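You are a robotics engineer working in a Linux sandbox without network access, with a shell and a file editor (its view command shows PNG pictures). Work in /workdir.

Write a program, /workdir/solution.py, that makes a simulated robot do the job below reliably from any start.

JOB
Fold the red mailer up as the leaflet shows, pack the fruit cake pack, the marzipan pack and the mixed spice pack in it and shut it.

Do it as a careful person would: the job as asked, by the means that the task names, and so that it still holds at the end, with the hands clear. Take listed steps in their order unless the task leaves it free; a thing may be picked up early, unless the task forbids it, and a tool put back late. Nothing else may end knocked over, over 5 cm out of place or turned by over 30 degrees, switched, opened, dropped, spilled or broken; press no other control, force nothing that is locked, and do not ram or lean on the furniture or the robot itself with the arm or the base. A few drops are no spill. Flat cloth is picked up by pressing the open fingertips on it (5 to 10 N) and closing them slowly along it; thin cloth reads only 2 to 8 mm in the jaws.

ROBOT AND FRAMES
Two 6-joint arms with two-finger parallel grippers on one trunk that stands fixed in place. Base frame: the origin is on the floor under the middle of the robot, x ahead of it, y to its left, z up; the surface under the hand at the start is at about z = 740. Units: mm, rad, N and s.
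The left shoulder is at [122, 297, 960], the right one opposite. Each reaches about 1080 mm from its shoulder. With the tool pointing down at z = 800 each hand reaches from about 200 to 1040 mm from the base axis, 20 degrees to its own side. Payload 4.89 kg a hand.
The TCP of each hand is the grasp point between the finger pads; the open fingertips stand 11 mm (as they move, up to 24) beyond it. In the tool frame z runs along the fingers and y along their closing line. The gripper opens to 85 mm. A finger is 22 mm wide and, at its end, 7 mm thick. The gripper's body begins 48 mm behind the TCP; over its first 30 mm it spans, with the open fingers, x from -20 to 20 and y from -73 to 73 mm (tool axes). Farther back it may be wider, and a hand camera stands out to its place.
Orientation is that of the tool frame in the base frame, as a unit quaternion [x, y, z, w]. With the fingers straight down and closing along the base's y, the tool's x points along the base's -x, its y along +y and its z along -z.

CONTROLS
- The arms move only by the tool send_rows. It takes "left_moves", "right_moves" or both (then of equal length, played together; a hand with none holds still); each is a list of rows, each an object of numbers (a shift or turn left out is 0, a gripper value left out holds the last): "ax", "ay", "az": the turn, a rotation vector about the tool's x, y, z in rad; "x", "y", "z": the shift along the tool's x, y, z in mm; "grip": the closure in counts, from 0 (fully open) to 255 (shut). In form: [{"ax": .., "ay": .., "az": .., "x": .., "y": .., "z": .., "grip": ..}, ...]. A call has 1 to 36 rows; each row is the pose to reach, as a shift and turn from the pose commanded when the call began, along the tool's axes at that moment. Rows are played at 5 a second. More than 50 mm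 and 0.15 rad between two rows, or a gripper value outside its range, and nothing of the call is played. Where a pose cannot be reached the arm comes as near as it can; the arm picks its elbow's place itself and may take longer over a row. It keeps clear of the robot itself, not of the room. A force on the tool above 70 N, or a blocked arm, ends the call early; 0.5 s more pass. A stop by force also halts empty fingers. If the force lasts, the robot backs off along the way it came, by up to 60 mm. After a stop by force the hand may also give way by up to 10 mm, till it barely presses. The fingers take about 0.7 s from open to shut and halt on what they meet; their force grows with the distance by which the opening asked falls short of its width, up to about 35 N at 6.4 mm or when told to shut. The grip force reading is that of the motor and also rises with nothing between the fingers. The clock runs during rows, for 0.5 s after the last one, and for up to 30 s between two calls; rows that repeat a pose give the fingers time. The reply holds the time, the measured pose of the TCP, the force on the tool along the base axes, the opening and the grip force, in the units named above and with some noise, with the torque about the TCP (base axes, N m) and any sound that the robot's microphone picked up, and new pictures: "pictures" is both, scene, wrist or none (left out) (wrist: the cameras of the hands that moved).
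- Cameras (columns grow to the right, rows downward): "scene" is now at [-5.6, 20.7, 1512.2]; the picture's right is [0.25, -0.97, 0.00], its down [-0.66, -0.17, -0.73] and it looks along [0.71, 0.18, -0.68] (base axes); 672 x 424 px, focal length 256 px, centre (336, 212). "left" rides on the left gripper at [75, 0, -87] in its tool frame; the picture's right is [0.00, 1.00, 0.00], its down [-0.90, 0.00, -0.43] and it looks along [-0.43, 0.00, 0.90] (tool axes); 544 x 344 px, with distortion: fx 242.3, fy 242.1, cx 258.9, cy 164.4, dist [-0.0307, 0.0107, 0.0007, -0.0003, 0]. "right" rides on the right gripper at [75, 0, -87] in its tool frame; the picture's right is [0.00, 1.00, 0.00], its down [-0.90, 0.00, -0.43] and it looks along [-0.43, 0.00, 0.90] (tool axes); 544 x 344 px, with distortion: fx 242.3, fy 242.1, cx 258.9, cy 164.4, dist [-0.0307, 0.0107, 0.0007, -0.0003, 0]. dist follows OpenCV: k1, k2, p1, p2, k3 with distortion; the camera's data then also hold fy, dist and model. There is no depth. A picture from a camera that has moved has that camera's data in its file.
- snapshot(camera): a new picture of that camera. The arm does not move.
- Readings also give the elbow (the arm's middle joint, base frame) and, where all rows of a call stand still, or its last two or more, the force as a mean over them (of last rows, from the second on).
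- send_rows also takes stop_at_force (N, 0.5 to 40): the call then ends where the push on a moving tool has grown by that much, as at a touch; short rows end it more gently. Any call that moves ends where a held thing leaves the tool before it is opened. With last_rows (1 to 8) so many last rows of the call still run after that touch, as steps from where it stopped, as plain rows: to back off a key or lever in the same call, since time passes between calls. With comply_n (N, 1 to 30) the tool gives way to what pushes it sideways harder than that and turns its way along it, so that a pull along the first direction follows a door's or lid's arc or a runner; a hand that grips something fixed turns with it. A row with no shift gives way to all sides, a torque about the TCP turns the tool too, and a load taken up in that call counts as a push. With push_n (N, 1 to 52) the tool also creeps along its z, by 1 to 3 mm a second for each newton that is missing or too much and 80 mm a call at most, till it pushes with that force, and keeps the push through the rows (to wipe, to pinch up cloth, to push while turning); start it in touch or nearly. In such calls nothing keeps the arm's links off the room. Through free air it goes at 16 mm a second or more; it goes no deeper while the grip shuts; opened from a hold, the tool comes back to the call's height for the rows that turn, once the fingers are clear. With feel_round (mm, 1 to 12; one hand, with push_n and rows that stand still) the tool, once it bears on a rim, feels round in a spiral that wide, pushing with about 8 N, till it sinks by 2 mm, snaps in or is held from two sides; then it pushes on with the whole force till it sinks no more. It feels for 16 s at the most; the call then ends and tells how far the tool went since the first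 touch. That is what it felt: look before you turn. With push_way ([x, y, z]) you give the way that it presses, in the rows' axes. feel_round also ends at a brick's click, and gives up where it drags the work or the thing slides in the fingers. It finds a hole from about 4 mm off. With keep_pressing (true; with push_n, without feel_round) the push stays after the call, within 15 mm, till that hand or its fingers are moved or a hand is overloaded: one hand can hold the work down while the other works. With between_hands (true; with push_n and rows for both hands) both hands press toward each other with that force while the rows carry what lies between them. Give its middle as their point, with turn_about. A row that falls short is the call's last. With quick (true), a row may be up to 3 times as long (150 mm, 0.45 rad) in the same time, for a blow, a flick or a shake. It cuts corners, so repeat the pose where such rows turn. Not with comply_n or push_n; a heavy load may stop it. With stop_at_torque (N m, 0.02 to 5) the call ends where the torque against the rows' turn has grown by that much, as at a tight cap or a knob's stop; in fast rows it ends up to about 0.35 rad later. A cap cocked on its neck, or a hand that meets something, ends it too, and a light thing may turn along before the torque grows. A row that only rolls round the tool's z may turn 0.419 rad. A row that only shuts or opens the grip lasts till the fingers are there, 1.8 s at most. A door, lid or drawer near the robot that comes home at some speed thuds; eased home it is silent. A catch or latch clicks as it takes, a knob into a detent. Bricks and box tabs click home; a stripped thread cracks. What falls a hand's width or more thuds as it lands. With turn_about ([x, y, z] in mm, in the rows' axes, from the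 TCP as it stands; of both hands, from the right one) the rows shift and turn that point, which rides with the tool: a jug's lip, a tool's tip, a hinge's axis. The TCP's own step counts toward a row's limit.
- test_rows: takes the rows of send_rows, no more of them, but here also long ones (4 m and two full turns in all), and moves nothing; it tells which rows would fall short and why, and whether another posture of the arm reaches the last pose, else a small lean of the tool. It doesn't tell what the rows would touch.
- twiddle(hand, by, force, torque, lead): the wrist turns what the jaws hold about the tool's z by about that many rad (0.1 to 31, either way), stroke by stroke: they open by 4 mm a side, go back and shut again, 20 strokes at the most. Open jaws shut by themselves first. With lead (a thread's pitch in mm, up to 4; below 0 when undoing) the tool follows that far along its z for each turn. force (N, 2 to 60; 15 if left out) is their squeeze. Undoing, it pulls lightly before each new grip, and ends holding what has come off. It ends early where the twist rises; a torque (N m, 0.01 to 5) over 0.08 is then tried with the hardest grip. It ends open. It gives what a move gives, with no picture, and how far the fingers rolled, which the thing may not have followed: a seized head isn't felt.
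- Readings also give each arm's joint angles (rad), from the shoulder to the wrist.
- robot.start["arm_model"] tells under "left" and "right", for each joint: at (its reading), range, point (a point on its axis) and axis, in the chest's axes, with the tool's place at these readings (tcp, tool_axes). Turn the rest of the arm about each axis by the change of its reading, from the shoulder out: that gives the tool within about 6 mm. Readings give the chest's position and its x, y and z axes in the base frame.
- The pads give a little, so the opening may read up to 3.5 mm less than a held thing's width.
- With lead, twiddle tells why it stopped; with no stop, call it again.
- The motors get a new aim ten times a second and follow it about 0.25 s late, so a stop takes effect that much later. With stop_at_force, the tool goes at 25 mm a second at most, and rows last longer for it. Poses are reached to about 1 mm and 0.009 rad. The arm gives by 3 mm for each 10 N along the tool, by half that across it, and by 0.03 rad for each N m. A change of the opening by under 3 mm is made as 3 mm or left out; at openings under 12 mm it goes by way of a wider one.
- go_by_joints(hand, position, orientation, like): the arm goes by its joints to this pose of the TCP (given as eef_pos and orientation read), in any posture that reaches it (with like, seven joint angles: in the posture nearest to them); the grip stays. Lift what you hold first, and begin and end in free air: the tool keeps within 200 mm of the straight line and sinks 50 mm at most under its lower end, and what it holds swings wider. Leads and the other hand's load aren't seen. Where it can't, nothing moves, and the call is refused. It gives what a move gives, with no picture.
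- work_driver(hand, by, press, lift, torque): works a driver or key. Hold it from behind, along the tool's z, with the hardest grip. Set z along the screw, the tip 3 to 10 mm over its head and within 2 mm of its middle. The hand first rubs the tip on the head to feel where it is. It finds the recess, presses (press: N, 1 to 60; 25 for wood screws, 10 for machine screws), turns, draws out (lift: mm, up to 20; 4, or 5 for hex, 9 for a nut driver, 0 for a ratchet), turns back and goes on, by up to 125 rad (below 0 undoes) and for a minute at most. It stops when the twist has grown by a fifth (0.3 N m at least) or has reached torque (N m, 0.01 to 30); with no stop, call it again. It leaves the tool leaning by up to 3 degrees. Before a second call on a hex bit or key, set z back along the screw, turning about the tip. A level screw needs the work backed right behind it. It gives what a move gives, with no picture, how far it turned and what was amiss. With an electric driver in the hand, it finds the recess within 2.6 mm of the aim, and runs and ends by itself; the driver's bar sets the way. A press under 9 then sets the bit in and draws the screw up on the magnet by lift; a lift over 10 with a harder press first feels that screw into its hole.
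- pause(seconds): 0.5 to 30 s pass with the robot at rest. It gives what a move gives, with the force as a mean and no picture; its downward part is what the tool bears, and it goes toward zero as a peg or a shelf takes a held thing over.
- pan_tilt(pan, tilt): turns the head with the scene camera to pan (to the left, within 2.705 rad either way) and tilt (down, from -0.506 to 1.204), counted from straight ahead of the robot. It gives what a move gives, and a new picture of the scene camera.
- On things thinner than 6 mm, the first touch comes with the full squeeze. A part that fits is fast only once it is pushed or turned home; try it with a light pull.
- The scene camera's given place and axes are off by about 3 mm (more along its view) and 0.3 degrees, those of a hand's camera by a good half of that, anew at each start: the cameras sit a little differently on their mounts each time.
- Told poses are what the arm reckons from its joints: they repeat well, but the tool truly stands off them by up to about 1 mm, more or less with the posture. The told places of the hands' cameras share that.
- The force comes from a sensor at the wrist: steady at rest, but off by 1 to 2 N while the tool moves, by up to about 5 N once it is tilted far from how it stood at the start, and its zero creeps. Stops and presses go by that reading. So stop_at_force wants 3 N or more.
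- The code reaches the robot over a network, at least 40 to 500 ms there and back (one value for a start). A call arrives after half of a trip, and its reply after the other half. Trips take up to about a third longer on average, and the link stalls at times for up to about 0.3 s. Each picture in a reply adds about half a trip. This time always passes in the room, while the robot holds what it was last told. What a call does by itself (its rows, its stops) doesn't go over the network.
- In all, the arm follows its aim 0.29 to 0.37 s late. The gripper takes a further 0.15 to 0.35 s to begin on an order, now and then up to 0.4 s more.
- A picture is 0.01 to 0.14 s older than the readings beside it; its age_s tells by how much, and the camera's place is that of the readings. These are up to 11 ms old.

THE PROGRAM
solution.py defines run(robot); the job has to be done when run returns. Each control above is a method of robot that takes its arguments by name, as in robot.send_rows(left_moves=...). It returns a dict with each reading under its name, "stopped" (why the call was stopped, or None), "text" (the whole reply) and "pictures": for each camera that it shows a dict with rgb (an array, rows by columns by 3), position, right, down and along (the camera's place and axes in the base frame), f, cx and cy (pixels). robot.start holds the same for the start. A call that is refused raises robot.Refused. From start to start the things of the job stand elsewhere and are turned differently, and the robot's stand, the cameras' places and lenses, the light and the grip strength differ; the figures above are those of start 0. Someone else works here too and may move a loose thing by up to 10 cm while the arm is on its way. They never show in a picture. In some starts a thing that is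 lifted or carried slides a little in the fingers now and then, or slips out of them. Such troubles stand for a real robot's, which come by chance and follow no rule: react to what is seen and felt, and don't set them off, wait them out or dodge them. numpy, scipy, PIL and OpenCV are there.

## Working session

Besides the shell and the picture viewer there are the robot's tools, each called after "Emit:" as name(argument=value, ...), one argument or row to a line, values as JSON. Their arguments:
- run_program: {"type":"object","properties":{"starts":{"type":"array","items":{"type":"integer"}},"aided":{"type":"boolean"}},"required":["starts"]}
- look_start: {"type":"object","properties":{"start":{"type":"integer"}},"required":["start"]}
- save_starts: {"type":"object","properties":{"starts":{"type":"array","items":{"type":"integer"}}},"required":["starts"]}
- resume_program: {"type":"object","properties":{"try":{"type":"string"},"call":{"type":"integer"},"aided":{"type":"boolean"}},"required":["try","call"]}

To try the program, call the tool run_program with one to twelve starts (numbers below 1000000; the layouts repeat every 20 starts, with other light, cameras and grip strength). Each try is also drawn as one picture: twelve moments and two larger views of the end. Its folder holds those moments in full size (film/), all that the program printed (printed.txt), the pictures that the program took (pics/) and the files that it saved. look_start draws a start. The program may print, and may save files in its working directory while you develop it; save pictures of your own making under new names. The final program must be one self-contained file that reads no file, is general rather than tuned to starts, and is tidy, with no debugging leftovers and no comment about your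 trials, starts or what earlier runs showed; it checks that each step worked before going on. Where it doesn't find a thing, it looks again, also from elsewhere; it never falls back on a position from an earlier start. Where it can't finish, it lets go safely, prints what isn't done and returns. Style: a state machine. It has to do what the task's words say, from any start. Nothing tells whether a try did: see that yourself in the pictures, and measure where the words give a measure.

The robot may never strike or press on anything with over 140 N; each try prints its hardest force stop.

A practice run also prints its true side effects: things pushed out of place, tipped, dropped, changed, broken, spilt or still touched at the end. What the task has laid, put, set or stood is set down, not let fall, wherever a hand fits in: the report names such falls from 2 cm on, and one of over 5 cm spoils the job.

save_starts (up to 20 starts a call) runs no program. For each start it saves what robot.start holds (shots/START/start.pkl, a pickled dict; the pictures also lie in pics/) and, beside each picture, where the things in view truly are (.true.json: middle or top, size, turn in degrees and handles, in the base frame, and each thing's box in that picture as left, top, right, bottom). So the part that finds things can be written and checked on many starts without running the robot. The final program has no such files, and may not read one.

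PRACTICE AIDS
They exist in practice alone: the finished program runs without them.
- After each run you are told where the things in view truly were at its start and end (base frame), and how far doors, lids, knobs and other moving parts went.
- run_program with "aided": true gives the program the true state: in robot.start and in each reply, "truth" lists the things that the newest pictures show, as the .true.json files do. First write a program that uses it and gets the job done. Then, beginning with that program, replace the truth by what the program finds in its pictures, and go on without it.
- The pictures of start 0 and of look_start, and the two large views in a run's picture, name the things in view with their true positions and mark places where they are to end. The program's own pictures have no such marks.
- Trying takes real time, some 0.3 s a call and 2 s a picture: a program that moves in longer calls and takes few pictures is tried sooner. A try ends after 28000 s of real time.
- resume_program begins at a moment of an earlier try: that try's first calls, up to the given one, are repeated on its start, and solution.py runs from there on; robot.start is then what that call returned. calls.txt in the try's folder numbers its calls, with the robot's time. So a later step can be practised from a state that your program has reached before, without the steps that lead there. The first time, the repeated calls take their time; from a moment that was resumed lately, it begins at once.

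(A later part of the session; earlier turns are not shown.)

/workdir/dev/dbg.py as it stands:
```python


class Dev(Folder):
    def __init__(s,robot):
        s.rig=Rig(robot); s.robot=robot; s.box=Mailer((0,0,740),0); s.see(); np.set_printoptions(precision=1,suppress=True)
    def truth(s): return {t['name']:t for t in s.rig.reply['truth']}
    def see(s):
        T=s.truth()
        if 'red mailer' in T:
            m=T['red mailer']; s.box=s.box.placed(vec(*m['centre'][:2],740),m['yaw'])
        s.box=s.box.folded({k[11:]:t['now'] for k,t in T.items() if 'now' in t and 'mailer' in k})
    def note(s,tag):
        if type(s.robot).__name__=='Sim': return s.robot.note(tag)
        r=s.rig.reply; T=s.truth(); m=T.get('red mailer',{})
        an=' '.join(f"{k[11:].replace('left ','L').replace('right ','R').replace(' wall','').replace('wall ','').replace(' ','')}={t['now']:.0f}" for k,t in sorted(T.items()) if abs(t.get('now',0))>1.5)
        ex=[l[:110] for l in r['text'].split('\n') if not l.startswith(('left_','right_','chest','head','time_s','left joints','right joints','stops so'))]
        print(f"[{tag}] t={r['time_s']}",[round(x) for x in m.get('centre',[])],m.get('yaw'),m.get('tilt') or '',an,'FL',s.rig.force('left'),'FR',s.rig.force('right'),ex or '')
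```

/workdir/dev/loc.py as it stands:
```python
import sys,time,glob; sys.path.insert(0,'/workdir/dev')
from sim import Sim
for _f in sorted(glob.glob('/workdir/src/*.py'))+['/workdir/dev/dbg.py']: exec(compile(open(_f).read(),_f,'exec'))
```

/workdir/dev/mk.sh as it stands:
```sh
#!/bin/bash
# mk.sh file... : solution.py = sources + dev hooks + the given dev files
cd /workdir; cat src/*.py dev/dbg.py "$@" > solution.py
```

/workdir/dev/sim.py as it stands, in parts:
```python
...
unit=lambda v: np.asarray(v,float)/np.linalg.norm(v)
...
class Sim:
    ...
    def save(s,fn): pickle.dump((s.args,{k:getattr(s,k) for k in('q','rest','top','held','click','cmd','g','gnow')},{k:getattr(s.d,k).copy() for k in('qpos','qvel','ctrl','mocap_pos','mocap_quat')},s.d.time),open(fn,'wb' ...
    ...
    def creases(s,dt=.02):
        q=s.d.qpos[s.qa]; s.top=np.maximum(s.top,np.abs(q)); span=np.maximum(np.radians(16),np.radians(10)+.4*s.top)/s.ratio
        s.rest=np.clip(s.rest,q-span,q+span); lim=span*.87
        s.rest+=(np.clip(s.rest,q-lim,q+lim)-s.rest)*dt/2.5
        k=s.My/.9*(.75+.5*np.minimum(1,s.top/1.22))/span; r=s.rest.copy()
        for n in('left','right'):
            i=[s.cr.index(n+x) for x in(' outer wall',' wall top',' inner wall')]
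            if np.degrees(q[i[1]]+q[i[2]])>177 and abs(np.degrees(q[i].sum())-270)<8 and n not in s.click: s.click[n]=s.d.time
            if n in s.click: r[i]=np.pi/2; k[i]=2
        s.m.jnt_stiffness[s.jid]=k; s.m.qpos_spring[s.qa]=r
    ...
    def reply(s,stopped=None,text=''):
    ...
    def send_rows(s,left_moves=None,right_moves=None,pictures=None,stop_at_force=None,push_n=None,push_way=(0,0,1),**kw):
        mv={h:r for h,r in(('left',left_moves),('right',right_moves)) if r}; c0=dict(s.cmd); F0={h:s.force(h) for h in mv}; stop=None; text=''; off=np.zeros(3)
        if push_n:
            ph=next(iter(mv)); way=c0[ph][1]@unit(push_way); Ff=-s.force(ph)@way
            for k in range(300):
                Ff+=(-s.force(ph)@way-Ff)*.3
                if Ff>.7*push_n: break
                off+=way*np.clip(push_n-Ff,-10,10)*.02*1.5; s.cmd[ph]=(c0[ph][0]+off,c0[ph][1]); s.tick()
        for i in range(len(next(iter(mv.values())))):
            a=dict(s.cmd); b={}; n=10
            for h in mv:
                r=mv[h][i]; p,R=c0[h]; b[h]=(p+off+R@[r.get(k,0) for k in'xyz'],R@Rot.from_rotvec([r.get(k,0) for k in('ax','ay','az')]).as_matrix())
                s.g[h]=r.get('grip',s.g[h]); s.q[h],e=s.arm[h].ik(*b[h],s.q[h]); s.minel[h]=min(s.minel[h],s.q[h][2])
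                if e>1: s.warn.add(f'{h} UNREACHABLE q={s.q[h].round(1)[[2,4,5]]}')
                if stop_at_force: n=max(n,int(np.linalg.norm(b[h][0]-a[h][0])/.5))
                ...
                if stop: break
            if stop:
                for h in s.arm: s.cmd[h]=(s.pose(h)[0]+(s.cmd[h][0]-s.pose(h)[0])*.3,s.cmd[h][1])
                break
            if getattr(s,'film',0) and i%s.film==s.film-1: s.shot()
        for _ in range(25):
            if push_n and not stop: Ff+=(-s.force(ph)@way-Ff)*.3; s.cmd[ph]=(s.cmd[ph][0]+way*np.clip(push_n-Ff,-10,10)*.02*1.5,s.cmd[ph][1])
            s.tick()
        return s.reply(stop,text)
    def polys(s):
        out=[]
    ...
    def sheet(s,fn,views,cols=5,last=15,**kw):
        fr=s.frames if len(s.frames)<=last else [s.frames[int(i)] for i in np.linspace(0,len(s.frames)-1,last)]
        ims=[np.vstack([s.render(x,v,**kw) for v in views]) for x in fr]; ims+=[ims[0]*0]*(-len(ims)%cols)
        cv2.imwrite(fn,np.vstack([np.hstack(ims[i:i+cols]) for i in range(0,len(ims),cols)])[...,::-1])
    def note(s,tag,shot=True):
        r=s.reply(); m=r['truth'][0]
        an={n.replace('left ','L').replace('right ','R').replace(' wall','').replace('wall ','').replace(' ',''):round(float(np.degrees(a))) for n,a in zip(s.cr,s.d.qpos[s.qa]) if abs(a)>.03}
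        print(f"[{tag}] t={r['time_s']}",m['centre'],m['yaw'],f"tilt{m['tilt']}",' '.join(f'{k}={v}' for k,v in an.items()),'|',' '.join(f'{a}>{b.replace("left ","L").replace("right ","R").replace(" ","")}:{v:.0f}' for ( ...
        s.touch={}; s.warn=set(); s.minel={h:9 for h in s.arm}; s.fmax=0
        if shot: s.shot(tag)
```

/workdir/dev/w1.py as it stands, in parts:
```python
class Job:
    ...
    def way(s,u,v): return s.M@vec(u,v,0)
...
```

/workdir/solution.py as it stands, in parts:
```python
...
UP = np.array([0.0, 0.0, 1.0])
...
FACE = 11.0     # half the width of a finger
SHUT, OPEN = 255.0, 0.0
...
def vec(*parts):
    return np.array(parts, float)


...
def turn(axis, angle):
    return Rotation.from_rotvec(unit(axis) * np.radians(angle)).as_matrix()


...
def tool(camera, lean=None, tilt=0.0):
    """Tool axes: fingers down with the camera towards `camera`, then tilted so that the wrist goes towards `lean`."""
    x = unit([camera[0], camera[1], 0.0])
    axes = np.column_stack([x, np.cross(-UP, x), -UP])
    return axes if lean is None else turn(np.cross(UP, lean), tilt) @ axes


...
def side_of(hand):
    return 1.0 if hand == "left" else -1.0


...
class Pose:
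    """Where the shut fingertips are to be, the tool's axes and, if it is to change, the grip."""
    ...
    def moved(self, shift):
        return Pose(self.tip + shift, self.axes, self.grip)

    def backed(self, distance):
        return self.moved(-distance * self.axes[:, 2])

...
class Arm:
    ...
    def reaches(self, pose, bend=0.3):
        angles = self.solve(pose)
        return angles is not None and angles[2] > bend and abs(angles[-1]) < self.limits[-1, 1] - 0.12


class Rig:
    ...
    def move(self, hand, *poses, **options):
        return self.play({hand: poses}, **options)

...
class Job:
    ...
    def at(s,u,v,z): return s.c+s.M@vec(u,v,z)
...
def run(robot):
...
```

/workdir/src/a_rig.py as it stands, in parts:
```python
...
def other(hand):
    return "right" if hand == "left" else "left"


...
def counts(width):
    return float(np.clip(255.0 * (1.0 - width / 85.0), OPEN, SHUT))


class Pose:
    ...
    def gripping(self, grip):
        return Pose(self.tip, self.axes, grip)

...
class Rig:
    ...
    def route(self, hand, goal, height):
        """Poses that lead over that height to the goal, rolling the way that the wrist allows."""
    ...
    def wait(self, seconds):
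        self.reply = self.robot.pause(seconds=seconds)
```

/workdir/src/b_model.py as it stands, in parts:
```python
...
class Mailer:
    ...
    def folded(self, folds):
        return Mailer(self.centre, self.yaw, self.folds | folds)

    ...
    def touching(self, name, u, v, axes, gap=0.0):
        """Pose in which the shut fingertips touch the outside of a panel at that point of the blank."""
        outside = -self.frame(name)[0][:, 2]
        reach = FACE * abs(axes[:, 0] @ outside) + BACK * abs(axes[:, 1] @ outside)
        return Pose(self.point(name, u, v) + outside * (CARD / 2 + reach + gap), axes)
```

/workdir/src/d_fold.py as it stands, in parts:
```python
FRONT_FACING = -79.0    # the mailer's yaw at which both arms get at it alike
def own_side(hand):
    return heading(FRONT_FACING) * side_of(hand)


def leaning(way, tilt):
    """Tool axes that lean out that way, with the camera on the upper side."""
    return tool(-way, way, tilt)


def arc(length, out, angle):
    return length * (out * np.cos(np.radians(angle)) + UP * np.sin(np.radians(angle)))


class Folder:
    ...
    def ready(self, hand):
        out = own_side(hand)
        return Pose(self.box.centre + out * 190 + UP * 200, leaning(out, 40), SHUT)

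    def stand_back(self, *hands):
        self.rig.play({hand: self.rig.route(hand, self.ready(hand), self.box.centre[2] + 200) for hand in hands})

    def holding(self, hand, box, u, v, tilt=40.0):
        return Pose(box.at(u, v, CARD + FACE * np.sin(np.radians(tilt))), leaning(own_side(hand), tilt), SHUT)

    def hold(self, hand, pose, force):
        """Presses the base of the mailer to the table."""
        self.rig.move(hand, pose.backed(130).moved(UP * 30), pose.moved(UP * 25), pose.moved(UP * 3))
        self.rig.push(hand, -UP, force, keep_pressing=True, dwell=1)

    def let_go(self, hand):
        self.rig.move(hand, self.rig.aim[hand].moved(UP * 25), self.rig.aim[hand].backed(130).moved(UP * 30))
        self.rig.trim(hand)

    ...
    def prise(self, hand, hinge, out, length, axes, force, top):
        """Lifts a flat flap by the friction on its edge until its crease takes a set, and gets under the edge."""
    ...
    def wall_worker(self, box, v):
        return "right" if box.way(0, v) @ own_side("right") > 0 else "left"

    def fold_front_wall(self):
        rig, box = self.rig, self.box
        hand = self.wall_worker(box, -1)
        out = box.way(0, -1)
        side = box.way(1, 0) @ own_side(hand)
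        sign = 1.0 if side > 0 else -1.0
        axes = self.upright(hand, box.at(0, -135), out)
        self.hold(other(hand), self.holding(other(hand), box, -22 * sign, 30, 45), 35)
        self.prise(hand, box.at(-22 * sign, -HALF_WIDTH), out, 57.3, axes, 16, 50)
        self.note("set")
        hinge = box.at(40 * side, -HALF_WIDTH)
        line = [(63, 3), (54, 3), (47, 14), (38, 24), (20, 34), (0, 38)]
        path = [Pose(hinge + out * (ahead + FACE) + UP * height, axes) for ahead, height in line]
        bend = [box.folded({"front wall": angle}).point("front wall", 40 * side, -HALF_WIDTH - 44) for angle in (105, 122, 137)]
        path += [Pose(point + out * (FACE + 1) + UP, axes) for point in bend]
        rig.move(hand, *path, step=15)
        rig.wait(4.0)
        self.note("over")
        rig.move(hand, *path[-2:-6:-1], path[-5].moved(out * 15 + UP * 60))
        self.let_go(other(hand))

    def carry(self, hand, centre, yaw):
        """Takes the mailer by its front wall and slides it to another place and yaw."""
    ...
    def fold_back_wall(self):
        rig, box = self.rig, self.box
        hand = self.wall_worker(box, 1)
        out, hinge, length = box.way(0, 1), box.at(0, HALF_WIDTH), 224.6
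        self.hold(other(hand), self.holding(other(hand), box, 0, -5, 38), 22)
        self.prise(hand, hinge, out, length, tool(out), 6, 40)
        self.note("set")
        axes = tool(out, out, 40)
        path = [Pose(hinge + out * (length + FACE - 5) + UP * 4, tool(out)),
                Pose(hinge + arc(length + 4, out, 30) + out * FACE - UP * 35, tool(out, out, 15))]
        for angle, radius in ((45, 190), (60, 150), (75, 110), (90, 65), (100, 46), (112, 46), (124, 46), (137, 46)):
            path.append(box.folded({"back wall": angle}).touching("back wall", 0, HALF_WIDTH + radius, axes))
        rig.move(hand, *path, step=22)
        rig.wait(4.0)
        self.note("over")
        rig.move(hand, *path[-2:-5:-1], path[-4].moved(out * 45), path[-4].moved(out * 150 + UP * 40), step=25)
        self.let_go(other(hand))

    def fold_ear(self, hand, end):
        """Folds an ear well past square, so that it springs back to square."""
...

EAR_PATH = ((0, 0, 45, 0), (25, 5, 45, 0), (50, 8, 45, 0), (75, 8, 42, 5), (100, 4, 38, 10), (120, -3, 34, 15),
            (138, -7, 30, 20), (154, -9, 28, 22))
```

```bash
cd /workdir
python3 - <<'E'
s=open('dev/sim.py').read()
s=s.replace("span=np.maximum(np.radians(16),np.radians(10)+.4*s.top)","span=np.maximum(np.radians(17),np.radians(10.5)+.38*s.top)")
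s=s.replace("k=s.My/.9*(.75+.5*np.minimum(1,s.top/1.22))/span","k=s.My/.162*(.29-.07*np.minimum(1,s.top/1.75))/span")
s=s.replace("lim=span*.87","lim=span*.92")
s=s.replace("if Ff>.7*push_n: break","if Ff>.6*push_n: break")
s=s.replace("        if push_n:\n            ph=","        if push_n:\n            push_n*=.85; ph=")
open('dev/sim.py','w').write(s)
s=open('src/d_fold.py').read()
s=s.replace('''        out = own_side(hand)
        return Pose(self.box.centre + out * 190 + UP * 200, leaning(out, 40), SHUT)
''','''        home = unit((self.rig.arm[hand].foot - self.box.centre) * vec(1, 1, 0))
        for share in np.linspace(0.0, 1.0, 6):
            out = unit(own_side(hand) * (1 - share) + home * share)
            pose = Pose(self.box.centre + out * 190 + UP * 200, leaning(out, 40), SHUT)
            if self.rig.arm[hand].reaches(pose, 0.6):
                break
        return pose
''')
s=s.replace('''        return Pose(box.at(u, v, CARD + FACE * np.sin(np.radians(tilt))), leaning(own_side(hand), tilt), SHUT)
''','''        for swing in (0, 15, 30):
            out = turn(UP, -swing * side_of(hand)) @ own_side(hand)
            pose = Pose(box.at(u, v, CARD + FACE * np.sin(np.radians(tilt))), leaning(out, tilt), SHUT)
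            if self.rig.arm[hand].reaches(pose, 0.5):
                return pose
        return None
''')
s=s.replace("pose.backed(130).moved(UP * 30), pose.moved(UP * 25), pose.moved(UP * 3)","pose.backed(130).moved(UP * 20), pose.moved(UP * 20), pose.moved(UP * 3)")
s=s.replace("self.rig.aim[hand].moved(UP * 25), self.rig.aim[hand].backed(130).moved(UP * 30)","self.rig.aim[hand].moved(UP * 20), self.rig.aim[hand].backed(130).moved(UP * 20)")
a=s.index("        self.prise(hand, hinge, out, length, tool(out), 6, 40)"); b=s.index("        rig.move(hand, *path, step=22)")
s=s[:a]+'''        self.prise(hand, hinge, out, length, tool(out), 5, 44)
        self.note("set")
        axes = tool(out, out, 45)
        path = [Pose(hinge + out * (length + 25) + UP * 12, axes), Pose(hinge + out * (length - 5) + UP * 11, axes)]
        path += [Pose(hinge + arc(length - 2, out, angle), axes).backed(-25).moved(axes[:, 0] * FACE) for angle in (12, 24, 36)]
        for angle, radius in ((50, 185), (62, 150), (74, 105), (86, 60), (98, 46), (112, 46), (124, 46), (137, 46)):
            path.append(box.folded({"back wall": angle}).touching("back wall", 0, HALF_WIDTH + radius, axes))
'''+s[b:]
s=s.replace("        rig.move(hand, *path, step=22)\n","        self.fine(hand, path, step=22)\n")
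open('src/d_fold.py','w').write(s)
open('dev/dbg.py','a').write('''    FINE=False
    def fine(s,hand,path,**kw):
        if not s.FINE: return s.rig.move(hand,*path,**kw)
        for i,p in enumerate(path): s.rig.move(hand,p,**kw); s.note(f'.{i}')
''')
E
cat > dev/t1.py <<'E'
exec(open('dev/loc.py').read())
s=Sim(start=9,pos=(700,180),yaw=0,rest={'front wall':77}); j=Dev(s); t=time.time(); j.FINE=True
j.stand_back('left','right'); j.note('ready')
j.fold_back_wall(); j.stand_back('left','right'); j.see(); j.note('back')
W=vec(700,180,740)
print(j.carry('left',W,FRONT_FACING)); j.stand_back('left','right'); j.see(); j.note('moved')
s.save('/tmp/s1.pkl'); print(time.time()-t)
s.sheet('v1.png',[(-1,0,-.1)],cols=6,last=24,scale=.45,W=260,H=170,centre=(0,90,130))
E
python3 dev/t1.py
```

```text
[ready] t=3.7 [700.0, 180.0, 741.5] -0.0 tilt0 front=77 |  | Fmax 0 elbow 1.24  
[pushed] t=17.1 [700.1, 179.1, 741.4] 0.1 tilt0 front=76 | r_pad>base:5 l_pad>table:1 l_pad>tuckflap:1 | Fmax 20 elbow 1.13  
[lifted] t=18.6 [700.1, 178.9, 741.3] 0.1 tilt0 front=76 back=12 lid=12 tuckflap=5 | l_pad>table:0 l_pad>tuckflap:1 r_pad>base:5 | Fmax 18 elbow 1.69  
[lifted] t=20.1 [700.1, 178.9, 741.4] 0.1 tilt0 front=76 | l_pad>tuckflap:1 r_pad>base:5 | Fmax 19 elbow 1.62  
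[set] t=21.8 [700.1, 178.9, 741.4] 0.1 tilt0 front=76 | r_pad>base:5 | Fmax 18 elbow 1.62  
[.0] t=23.5 [700.1, 178.8, 741.4] 0.1 tilt0 front=76 | r_pad>base:5 | Fmax 18 elbow 1.53  
[.1] t=24.4 [700.1, 178.8, 741.4] 0.1 tilt0 front=76 | r_pad>base:5 | Fmax 18 elbow 1.55  
[.2] t=25.1 [700.1, 178.8, 741.4] 0.1 tilt0 front=76 | r_pad>base:5 | Fmax 18 elbow 1.59  
[.3] t=26.2 [700.1, 178.8, 741.4] 0.1 tilt0 front=76 | r_pad>base:5 | Fmax 18 elbow 1.59  
[.4] t=27.3 [700.1, 178.8, 741.4] 0.1 tilt0 front=76 | r_pad>base:5 | Fmax 18 elbow 1.59  
[.5] t=28.4 [700.1, 178.8, 741.4] 0.1 tilt0 front=76 | r_pad>base:5 | Fmax 18 elbow 1.60  
[.6] t=29.5 [700.1, 178.8, 741.4] 0.1 tilt0 front=76 | r_pad>base:5 | Fmax 18 elbow 1.63  
[.7] t=30.6 [700.1, 178.8, 741.4] 0.1 tilt0 front=76 | r_pad>base:5 | Fmax 18 elbow 1.67  
[.8] t=31.7 [700.1, 178.8, 741.4] 0.1 tilt0 front=76 | r_pad>base:5 | Fmax 18 elbow 1.71  
[.9] t=32.4 [700.1, 178.7, 741.4] 0.1 tilt0 front=76 | r_pad>base:5 | Fmax 18 elbow 1.73  
[.10] t=33.1 [700.1, 178.7, 741.4] 0.1 tilt0 front=76 | r_pad>base:4 | Fmax 18 elbow 1.74  
[.11] t=33.8 [700.1, 178.7, 741.4] 0.1 tilt0 front=76 | r_pad>base:5 | Fmax 18 elbow 1.74  
[.12] t=34.5 [700.1, 178.7, 741.4] 0.1 tilt0 front=76 | r_pad>base:4 | Fmax 18 elbow 1.74  
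[over] t=38.5 [700.1, 178.7, 741.4] 0.1 tilt0 front=76 | r_pad>base:5 | Fmax 18 elbow 9.00  
[back] t=48.9 [700.1, 178.6, 741.6] 0.1 tilt0 front=77 | r_pad>base:5 | Fmax 18 elbow 1.13  
[pinched] t=54.9 [700.1, 178.5, 742.2] 0.0 tilt1 front=89 | l_pad>frontwall:9 | Fmax 0 elbow 1.32  
[carried] t=59.2 [699.9, 180.1, 743.0] -79.0 tilt1 front=89 | l_pad>frontwall:57 l_link2>frontwall:15 | Fmax 6 elbow 1.50  
True
[moved] t=67.3 [705.5, 181.2, 741.6] -79.0 tilt0 front=77 | l_pad>frontwall:9 | Fmax 1 elbow 1.24  
7.358246326446533
```

View /workdir/v1.png

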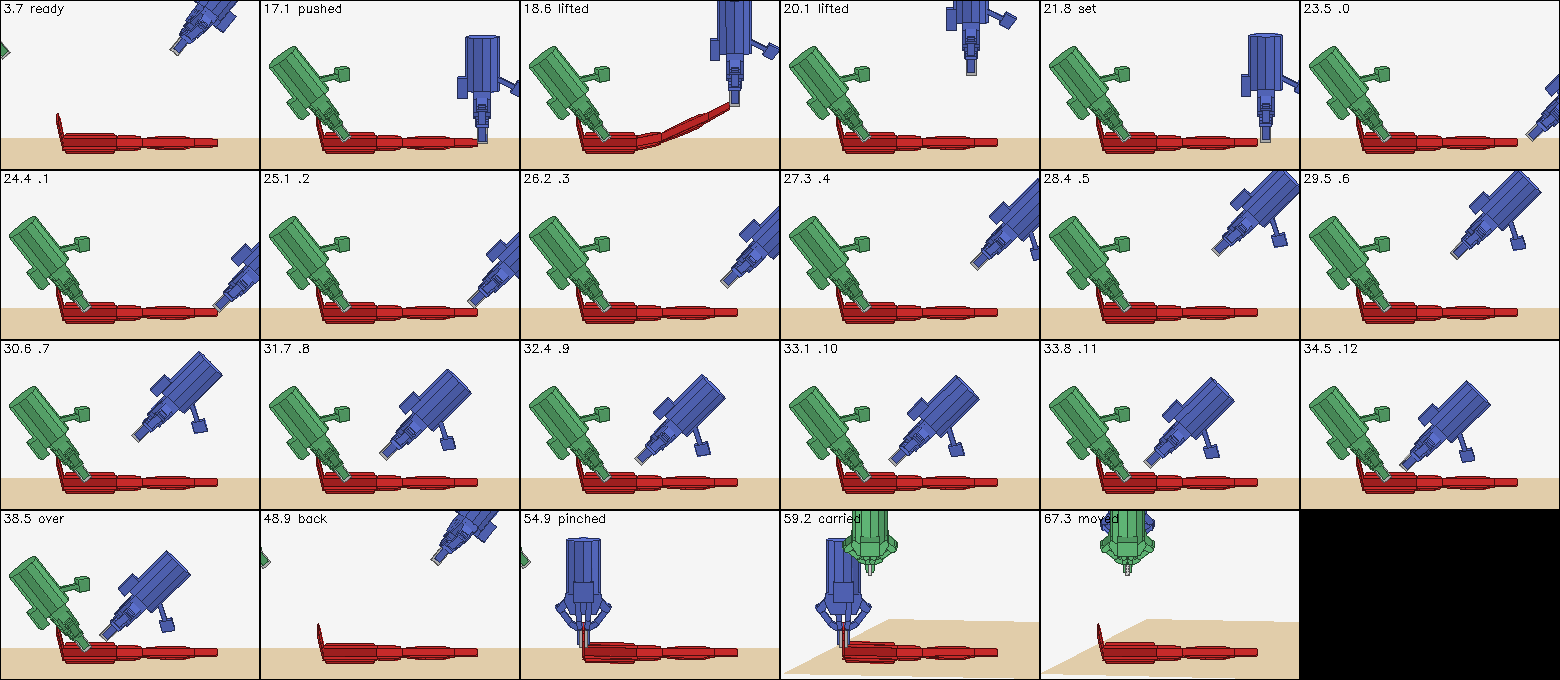

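```bash
cd /workdir
python3 - <<'E'
s=open('src/d_fold.py').read()
a=s.index("        hand = self.wall_worker(box, 1)"); b=s.index("        path += [Pose(hinge + arc(length - 2")
s=s[:a]+'''        hand = "left"
        out, hinge, length = box.way(0, 1), box.at(0, HALF_WIDTH), 224.6
        self.hold(other(hand), self.holding(other(hand), box, 0, -5, 38), 22)
        axes = tool(out, out, 45)
        outside = Pose(hinge + out * (length + 25) - UP * 26, axes, SHUT)
        rig.move(hand, *rig.route(hand, outside, box.centre[2] + 150))
        path = [Pose(hinge + out * (length - 6) - UP * 26, axes)]
'''+s[b:]
s=s.replace("for angle in (12, 24, 36)]","for angle in (4, 14, 25, 36)]")
s=s.replace('''        rig.move(hand, *path, step=15)
        rig.wait(4.0)
        self.note(ear''','''        self.fine(hand, path, step=15)
        rig.wait(4.0)
        self.note(ear''')
s=s.replace('''

EAR_PATH =''','''
    def raise_side(self, hand):
        """Stands an outer wall up against the ears."""
        rig, box, side = self.rig, self.box, side_of(hand)
        out, hinge, length = box.way(side, 0), box.at(side * HALF_LENGTH, 0), 119.3
        self.prise(hand, hinge, out, length, tool(-out), 10, 50)
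        self.note("set")
        axes = leaning(out, 40)
        path = [Pose(hinge + out * (length + 20) + UP * 12, axes), Pose(hinge + out * (length - 15) + UP * 12, axes)]
        path += [Pose(hinge + arc(length - 2, out, angle), axes).backed(-25).moved(-axes[:, 0] * FACE) for angle in (25, 38)]
        for angle, radius in ((52, 85), (66, 65), (80, 48), (90, 44)):
            path.append(box.folded({hand + " outer wall": angle}).touching(
                hand + " outer wall", side * (HALF_LENGTH + radius), 0, axes))
        self.fine(hand, path, step=20)
        rig.wait(1.5)
        self.note("raised")
        rig.move(hand, path[-2], path[-3], path[-4].moved(out * 25), path[-4].moved(out * 50 + UP * 70), step=25)

    def roll_side(self, hand):
        """Rolls an inner wall over the ears with one finger while the other comes down outside the outer wall."""
        rig, box, side = self.rig, self.box, side_of(hand)
        opening = 46.0
        axes = tool(box.way(0, -1))

        def at(inner_pad, height):
            return Pose(box.at(side * (inner_pad + opening / 2), 0, height - 2), axes, counts(opening))

        rig.move(hand, *rig.route(hand, at(205, 62), box.centre[2] + 200))
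        self.fine(hand, [at(*point) for point in ROLL_PATH], step=12)
        self.note("rolled")
        self.let_go(other(hand))
        low = ROLL_PATH[-1][1] - 2
        rig.move(hand, *[Pose(box.at(side * (96 - width / 2), 0, low + 2), axes, counts(width)) for width in (38, 30, 22, 14)])
        self.note("closing")
        rig.move(hand, Pose(box.at(side * 90, 0, low + 3), axes, SHUT), dwell=4)
        self.note("pinched")
        rig.move(hand, rig.aim[hand].gripping(counts(32)), dwell=2)
        rig.move(hand, rig.aim[hand].moved(UP * 100))


ROLL_PATH = ((175, 70), (150, 85), (125, 96), (100, 100), (80, 96), (64, 86), (54, 74), (51, 62), (51, 48), (51, 32), (51, 14))
EAR_PATH =''')
s=s.replace("(138, -7, 30, 20), (154, -9, 28, 22))","(140, -7, 30, 20), (158, -9, 28, 22))")
open('src/d_fold.py','w').write(s)
E
cat > dev/t1.py <<'E'
exec(open('dev/loc.py').read())
s=Sim(start=9,pos=(700,160),yaw=40,rest={'front wall':77}); j=Dev(s); t=time.time(); j.FINE=False
j.stand_back('left','right'); j.note('ready')
j.fold_back_wall(); j.stand_back('left','right'); j.see(); j.note('back')
W=vec(700,160,740)
print(j.carry('left',W,FRONT_FACING)); j.stand_back('left','right'); j.see(); j.note('moved')
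s.save('/tmp/s1.pkl'); s.frames=[]; j.FINE=True
j.hold('left',j.holding('left',j.box,-25,0),20)
j.fold_ear('right','back'); j.note('x'); j.fold_ear('right','front'); j.note('x')
print(time.time()-t)
s.sheet('v1.png',[(0,1,-.2),(0,0,-1)],cols=6,last=18,scale=.6,W=260,H=170,centre=(50,0,70))
E
python3 dev/t1.py
```

```text
[ready] t=3.7 [700.0, 160.0, 741.5] 40.0 tilt0 front=77 |  | Fmax 0 elbow 1.26  
[over] t=22.1 [700.7, 159.0, 741.3] 39.9 tilt0 front=73 back=131 lid=-34 | r_palm>frontwall:8 r_pad>base:9 l_pad>tuckflap:1 l_pad>lid:2 l_pad>backwall:4 r_cam>tuckflap:2 | Fmax 22 elbow 1.17  
[back] t=31.2 [700.7, 159.0, 741.6] 39.9 tilt0 front=77 back=72 lid=-8 | l_pad>backwall:4 r_pad>base:9 r_palm>frontwall:0 r_cam>tuckflap:2 | Fmax 21 elbow 1.17  
[pinched] t=36.2 [692.3, 146.1, 741.5] 39.9 tilt0 front=67 back=98 lid=106 tuckflap=-114 | l_pad>tuckflap:14 l_pad>lid:8 l_palm>tuckflap:9 l_link>tuckflap:5 l_link2>tuckflap:2 l_back>frontwall:1 | Fmax 21 elbow 1.16  
[carried] t=42.1 [693.9, 172.5, 741.5] -79.0 tilt0 front=66 back=99 lid=105 tuckflap=-113 | l_back>frontwall:4 l_pad>lid:10 l_pad>tuckflap:39 l_link2>tuckflap:35 | Fmax 7 elbow 1.36  
True
[moved] t=50.2 [653.9, 287.1, 794.5] 101.0 tilt16 front=77 back=75 lid=71 tuckflap=-56 Router=2 | l_back>frontwall:2 l_pad>lid:3 l_pad>tuckflap:37 l_link2>tuckflap:1 l_pad>frontwall:3 | Fmax 6 elbow 1.26  
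[.0] t=58.3 [590.6, 279.7, 741.5] 101.3 tilt0 front=59 back=103 lid=105 tuckflap=-122 | l_pad>tuckflap:41 l_pad>frontwall:67 l_back>frontwall:1 l_heel>frontwall:3 l_link2>tuckflap:23 l_cam>right1_driver:15 r_driver>left_cam:15 l_cam>right1_coupler:64 r_coupler>left_cam:64 l_coupler>frontwall:2 | Fmax 85 elbow 0.03 ['arms near 3-5', 'arms near 4-5', 'arms near 5-5'] 
[.1] t=59.0 [586.7, 285.6, 741.3] 101.7 tilt0 front=57 back=102 lid=106 tuckflap=-122 | r_coupler>left_cam:66 l_coupler>frontwall:1 l_link2>tuckflap:8 l_pad>tuckflap:14 l_cam>right1_coupler:66 l_pad>lid:20 | Fmax 73 elbow 0.03 ['arms near 3-5', 'arms near 4-5', 'arms near 5-5'] 
[.2] t=59.8 [583.0, 290.0, 741.3] 102.0 tilt0 front=56 back=102 lid=106 tuckflap=-122 | r_coupler>left_cam:70 l_coupler>frontwall:2 l_pad>lid:36 l_pad>tuckflap:24 l_cam>right1_coupler:70 | Fmax 75 elbow 0.03 ['arms near 3-5', 'arms near 4-5', 'arms near 5-5'] 
[.3] t=60.6 [579.7, 294.0, 741.2] 102.2 tilt0 front=55 back=102 lid=106 tuckflap=-122 | r_coupler>left_cam:70 l_coupler>frontwall:3 l_pad>lid:38 l_pad>tuckflap:24 l_cam>right1_coupler:70 | Fmax 73 elbow 0.03 ['arms near 3-5', 'arms near 4-5', 'arms near 5-5'] 
[.4] t=61.3 [576.4, 298.1, 741.2] 102.1 tilt0 front=55 back=102 lid=106 tuckflap=-121 | r_coupler>left_cam:75 l_coupler>frontwall:2 l_pad>lid:48 l_pad>tuckflap:31 l_cam>right1_coupler:75 | Fmax 78 elbow 0.03 ['arms near 3-5', 'arms near 4-5', 'arms near 5-5'] 
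[.5] t=62.0 [573.8, 301.9, 741.2] 102.0 tilt0 front=55 back=102 lid=106 tuckflap=-121 | r_coupler>left_cam:70 l_coupler>frontwall:2 l_pad>lid:52 l_pad>tuckflap:30 l_cam>right1_coupler:70 | Fmax 72 elbow 0.03 ['arms near 3-5', 'arms near 4-5', 'right UNREACHABLE q=[ 0.   2.  -0.1]'] 
[.6] t=62.8 [570.9, 304.9, 741.2] 102.0 tilt0 front=55 back=102 lid=106 tuckflap=-120 | r_coupler>left_cam:70 l_coupler>frontwall:2 l_pad>lid:52 l_pad>tuckflap:32 l_cam>right1_coupler:70 | Fmax 74 elbow 0.03 ['arms near 3-5', 'arms near 4-5', 'arms near 5-5'] 
[.7] t=63.5 [569.0, 307.0, 741.1] 102.1 tilt0 front=56 back=102 lid=106 tuckflap=-120 | r_coupler>left_cam:67 l_coupler>frontwall:2 l_pad>lid:58 l_pad>tuckflap:30 l_cam>right1_coupler:67 | Fmax 74 elbow 0.03 ['arms near 3-5', 'arms near 4-5', 'arms near 5-5'] 
[right back ear over] t=67.5 [567.9, 308.8, 741.1] 101.7 tilt0 front=56 back=103 lid=106 tuckflap=-120 | l_pad>frontwall:2 l_coupler>frontwall:1 l_pad>lid:39 l_pad>tuckflap:20 l_cam>right1_coupler:39 r_coupler>left_cam:39 | Fmax 41 elbow 9.00  
[x] t=68.2 [566.6, 310.0, 741.1] 101.8 tilt0 front=55 back=103 lid=106 tuckflap=-120 | r_coupler>left_cam:68 l_coupler>frontwall:2 l_pad>lid:52 l_pad>tuckflap:30 l_cam>right1_coupler:68 | Fmax 77 elbow 0.03 ['arms near 3-5', 'arms near 4-5', 'right UNREACHABLE q=[ 0.   2.1 -0.2]'] 
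[.0] t=69.6 [565.5, 320.0, 741.1] 101.4 tilt0 front=49 back=103 lid=106 tuckflap=-116 | r_coupler>left_cam:72 l_coupler>frontwall:2 l_pad>lid:37 l_pad>tuckflap:25 l_cam>right1_coupler:72 l_pad>frontwall:4 | Fmax 74 elbow 0.03 ['arms near 3-5', 'arms near 4-5', 'arms near 5-5'] 
[.1] t=70.4 [565.8, 323.8, 741.1] 101.4 tilt0 front=48 back=103 lid=106 tuckflap=-115 | r_coupler>left_cam:75 l_coupler>frontwall:2 l_pad>lid:43 l_pad>tuckflap:25 l_cam>right1_coupler:75 l_pad>frontwall:6 | Fmax 77 elbow 0.03 ['arms near 3-5', 'arms near 4-5', 'arms near 5-5'] 
[.2] t=71.1 [566.3, 327.3, 741.1] 101.5 tilt0 front=49 back=103 lid=106 tuckflap=-115 | r_coupler>left_cam:72 l_pad>frontwall:6 l_coupler>frontwall:2 l_pad>lid:42 l_pad>tuckflap:24 l_cam>right1_coupler:72 | Fmax 75 elbow 0.03 ['arms near 3-5', 'arms near 4-5', 'right UNREACHABLE q=[ 0.   2.2 -0.3]'] 
[.3] t=71.8 [566.6, 330.3, 741.1] 101.4 tilt0 front=50 back=103 lid=106 tuckflap=-116 | r_coupler>left_cam:68 l_pad>frontwall:6 l_coupler>frontwall:2 l_pad>lid:42 l_pad>tuckflap:23 l_cam>right1_coupler:68 | Fmax 71 elbow 0.03 ['arms near 3-5', 'arms near 4-5', 'right UNREACHABLE q=[ 0.   2.2 -0.4]'] 
[.4] t=72.5 [566.9, 332.4, 741.1] 101.5 tilt0 front=50 back=103 lid=106 tuckflap=-116 | r_coupler>left_cam:71 l_pad>frontwall:8 l_coupler>frontwall:2 l_pad>lid:47 l_pad>tuckflap:25 l_cam>right1_coupler:71 | Fmax 78 elbow 0.03 ['arms near 3-5', 'arms near 4-5', 'arms near 5-5'] 
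[.5] t=73.3 [567.1, 333.9, 741.1] 101.5 tilt0 front=51 back=103 lid=106 tuckflap=-116 | r_coupler>left_cam:70 l_pad>frontwall:8 l_coupler>frontwall:2 l_pad>lid:50 l_pad>tuckflap:30 l_cam>right1_coupler:70 l_back>frontwall:3 | Fmax 82 elbow 0.03 ['arms near 3-5', 'arms near 4-5', 'arms near 5-5'] 
[.6] t=74.0 [567.4, 335.1, 741.1] 101.5 tilt0 front=51 back=103 lid=106 tuckflap=-116 | r_coupler>left_cam:62 l_pad>frontwall:8 l_coupler>frontwall:2 l_pad>lid:55 l_pad>tuckflap:29 l_cam>right1_coupler:62 l_back>frontwall:3 | Fmax 74 elbow 0.03 ['arms near 3-5', 'arms near 4-5', 'arms near 5-5'] 
[.7] t=74.9 [567.7, 336.2, 741.1] 101.5 tilt0 front=51 back=103 lid=106 tuckflap=-116 | r_coupler>left_cam:57 l_pad>frontwall:7 l_back>frontwall:3 l_coupler>frontwall:1 l_pad>lid:50 l_pad>tuckflap:30 l_cam>right1_coupler:57 l_cam>right_palm:14 r_palm>left_cam:14 | Fmax 78 elbow 0.03 ['arms near 3-5', 'arms near 4-5', 'right UNREACHABLE q=[ 0.   2.3 -0.6]'] 
[right front ear over] t=78.9 [567.8, 337.7, 741.2] 101.4 tilt0 front=51 back=102 lid=106 tuckflap=-116 | l_pad>frontwall:1 l_coupler>frontwall:1 l_pad>lid:42 l_pad>tuckflap:24 l_cam>right_palm:19 l_cam>right1_coupler:31 r_palm>left_cam:19 r_coupler>left_cam:31 | Fmax 38 elbow 9.00  
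[x] t=79.6 [567.8, 338.0, 741.2] 101.4 tilt0 front=51 back=102 lid=106 tuckflap=-115 | r_palm>left_cam:40 r_coupler>left_cam:31 l_pad>frontwall:6 l_back>frontwall:2 l_coupler>frontwall:2 l_pad>lid:43 l_pad>tuckflap:25 l_cam>right_palm:40 l_cam>right1_coupler:31 | Fmax 79 elbow 0.03 ['arms near 3-5', 'arms near 4-5', 'right UNREACHABLE q=[ 0.   2.3 -0.7]'] 
13.081691980361938
```

View /workdir/v1.png

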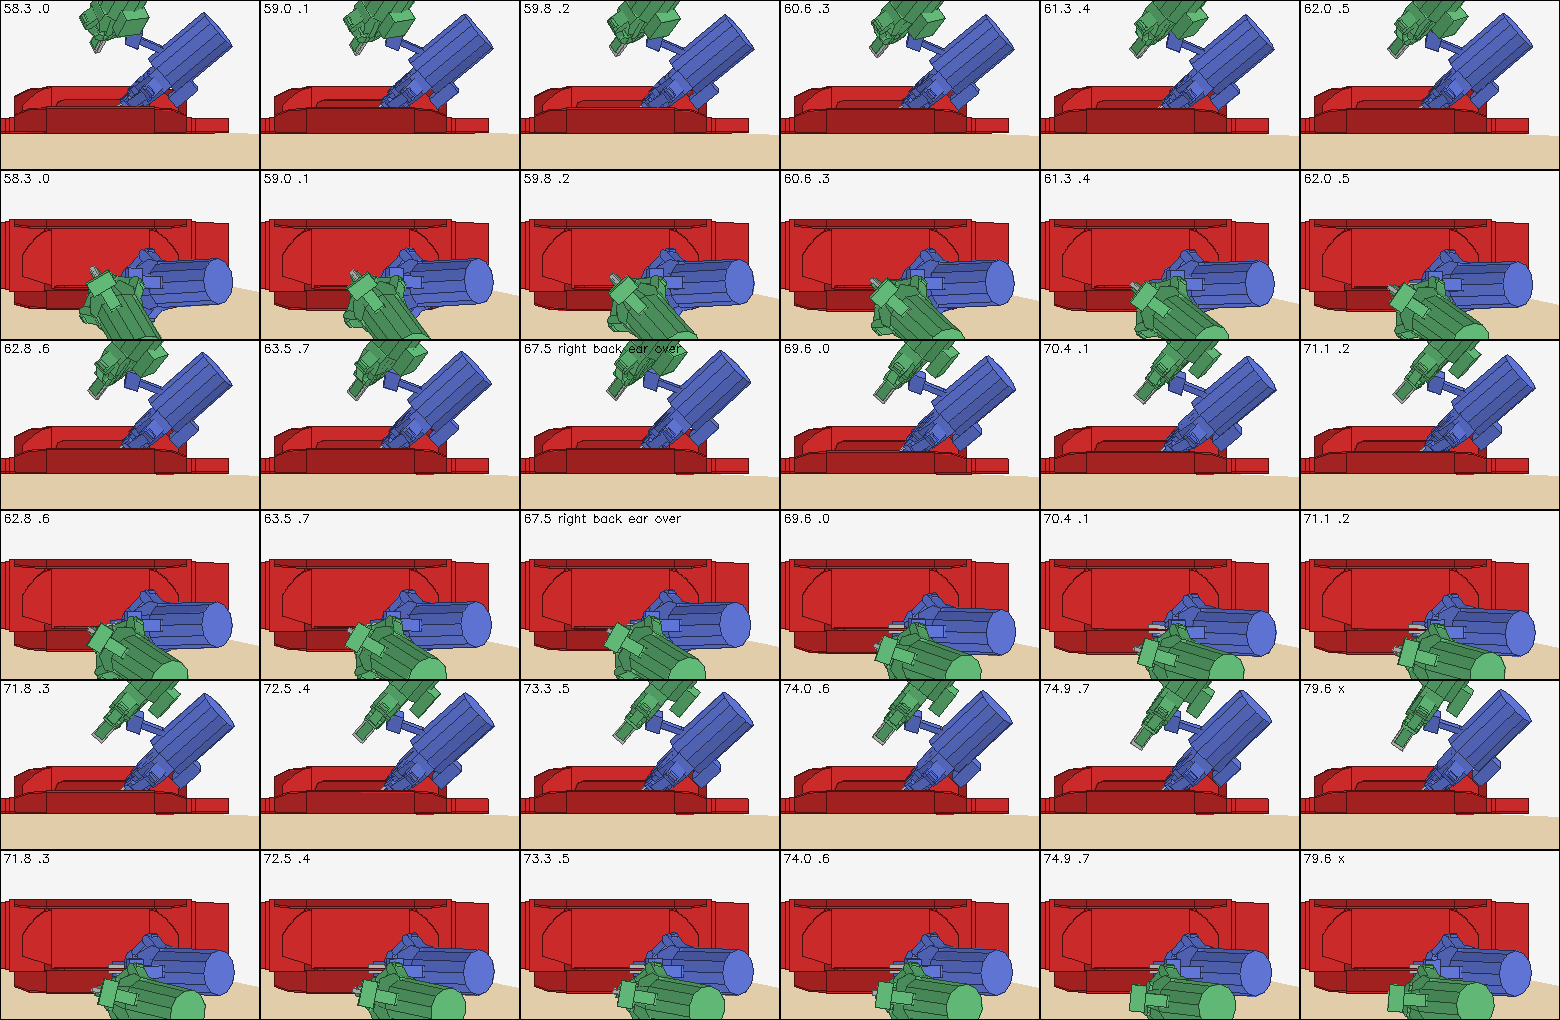

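```bash
cd /workdir; python3 - <<'E'
s=open('dev/sim.py').read()
s=s.replace("        return s.reply(stop,text)\n    def polys","        if stop and '70' in stop and getattr(s,'strict',1): s.note('CRASH'); s.sheet('v2.png',[(0,1,-.2),(1,0,-.2),(0,0,-1)],cols=4,last=4,scale=.5); raise SystemExit\n        return s.reply(stop,text)\n    def polys")
s=s.replace("fr=s.frames if len(s.frames)<=last else","fr=s.frames[-4:] if last==4 else s.frames if len(s.frames)<=last else")
open('dev/sim.py','w').write(s)
s=open('src/d_fold.py').read()
s=s.replace("self.box.centre + out * 190 + UP * 200","self.box.centre + out * 210 + UP * 220")
s=s.replace("self.holding(other(hand), box, 0, -5, 38), 22)","self.holding(other(hand), box, 0, 3, 33), 30)")
s=s.replace("(124, 46), (137, 46)):","(126, 46), (141, 46)):")
open('src/d_fold.py','w').write(s)
E
cat > dev/t1.py <<'E'
exec(open('dev/loc.py').read())
s=Sim(start=9,pos=(700,160),yaw=40,rest={'front wall':77}); j=Dev(s); t=time.time(); j.FINE=False
j.stand_back('left','right'); j.note('ready')
j.fold_back_wall(); j.stand_back('left'); j.see(); j.note('back')
W=vec(700,160,740)
print(j.carry('right',W,FRONT_FACING)); j.stand_back('left','right'); j.see(); j.note('moved')
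s.save('/tmp/s1.pkl'); s.frames=[]; j.FINE=True
j.hold('left',j.holding('left',j.box,-25,0),20)
j.fold_ear('right','back'); j.note('x'); j.fold_ear('right','front'); j.note('x')
print(time.time()-t)
s.sheet('v1.png',[(0,1,-.2),(0,0,-1)],cols=6,last=12,scale=.6,W=260,H=170,centre=(50,0,70))
E
python3 dev/t1.py | sed 's/\[[0-9., -]*\] [-0-9.]* tilt0//'
```

```text
[ready] t=3.7  front=77 |  | Fmax 0 elbow 1.24  
[over] t=22.3  front=77 back=133 lid=-46 | r_pad>base:12 l_pad>tuckflap:1 l_pad>lid:2 l_pad>backwall:5 r_cam>lid:1 r_cam>tuckflap:2 | Fmax 29 elbow 1.14  
[back] t=31.4  front=77 back=73 lid=-21 | l_pad>backwall:5 r_cam>lid:1 r_cam>tuckflap:1 r_pad>base:12 l_plug>lid:0 | Fmax 29 elbow 1.14  
[pinched] t=38.0  front=90 back=73 lid=-21 | r_pad>frontwall:13 | Fmax 1 elbow 0.39  
[carried] t=43.9 [700.1, 159.2, 742.4] -79.0 tilt1 front=89 back=73 lid=-21 | r_pad>frontwall:24 | Fmax 4 elbow 0.78  
True
[moved] t=47.7  front=77 back=73 lid=-21 | r_pad>frontwall:13 | Fmax 1 elbow 0.87  
[.0] t=53.9  front=77 back=77 lid=-21 Rbackear=4 | l_pad>base:5 r_back>Rbackear:0 | Fmax 19 elbow 0.92  
[.1] t=54.8  front=77 back=90 lid=-20 Rbackear=13 | r_back>Rbackear:1 l_pad>base:4 | Fmax 17 elbow 1.04  
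[.2] t=55.7  front=77 back=91 lid=-21 Rbackear=37 | r_back>Rbackear:2 l_pad>base:7 r_pad>Rbackear:2 l_coupler>Llidwing:0 | Fmax 17 elbow 1.12  
[.3] t=56.6  front=77 back=89 lid=-20 Rbackear=67 | r_pad>Rbackear:2 l_pad>base:5 | Fmax 17 elbow 1.21  
[.4] t=57.5  front=77 back=80 lid=-21 Rbackear=98 | r_pad>Rbackear:2 l_pad>base:4 | Fmax 17 elbow 1.28  
[.5] t=58.4  front=77 back=73 lid=-21 Rbackear=117 | r_pad>Rbackear:2 l_pad>base:4 | Fmax 17 elbow 1.27  
[.6] t=59.3  front=77 back=68 lid=-21 Rbackear=137 | r_pad>Rbackear:2 l_pad>base:4 | Fmax 17 elbow 1.22  
[.7] t=60.0  front=77 back=64 lid=-21 Rbackear=154 | r_pad>Rbackear:2 l_pad>base:4 | Fmax 17 elbow 1.15  
[right back ear over] t=64.0  front=77 back=64 lid=-21 Rbackear=153 | l_pad>base:3 r_pad>Rbackear:1 | Fmax 13 elbow 9.00  
[x] t=65.9  front=77 back=73 lid=-21 Rbackear=89 | r_pad>Rbackear:1 l_pad>base:4 | Fmax 17 elbow 1.22  
[.0] t=68.3  front=79 back=73 lid=-21 Rfrontear=2 Rbackear=89 | l_pad>base:4 r_back>Rfrontear:0 | Fmax 17 elbow 1.43  
[.1] t=69.2  front=91 back=73 lid=-21 Rfrontear=13 Rbackear=89 | r_back>Rfrontear:1 l_pad>base:4 | Fmax 17 elbow 1.54  
[.2] t=70.1  front=93 back=73 lid=-21 Rfrontear=35 Rbackear=89 | r_back>Rfrontear:2 l_pad>base:4 r_pad>Rfrontear:2 | Fmax 17 elbow 1.47  
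[.3] t=71.0  front=91 back=73 lid=-21 Rfrontear=67 Rbackear=89 | r_pad>Rfrontear:2 l_pad>base:4 | Fmax 17 elbow 1.40  
[.4] t=71.9  front=83 back=73 lid=-21 Rfrontear=96 Rbackear=89 | r_pad>Rfrontear:2 l_pad>base:4 | Fmax 16 elbow 1.36  
[.5] t=72.8  front=76 back=73 lid=-21 Rfrontear=117 Rbackear=89 | r_pad>Rfrontear:2 l_pad>base:4 | Fmax 17 elbow 1.34  
[.6] t=73.7  front=72 back=73 lid=-21 Rfrontear=138 Rbackear=89 | r_pad>Rfrontear:2 l_pad>base:4 | Fmax 18 elbow 1.33  
[.7] t=74.6  front=68 back=73 lid=-21 Rfrontear=155 Rbackear=89 | r_pad>Rfrontear:1 l_pad>base:4 r_back>Rfrontear:1 | Fmax 17 elbow 1.34  
[right front ear over] t=78.6  front=68 back=73 lid=-21 Rfrontear=154 Rbackear=89 | l_pad>base:5 r_pad>Rfrontear:1 r_back>Rfrontear:1 | Fmax 16 elbow 9.00  
[x] t=80.5  front=77 back=73 lid=-21 Rfrontear=90 Rbackear=89 | r_pad>Rfrontear:1 r_back>Rfrontear:1 l_pad>base:5 | Fmax 19 elbow 1.33  
7.52174711227417
```

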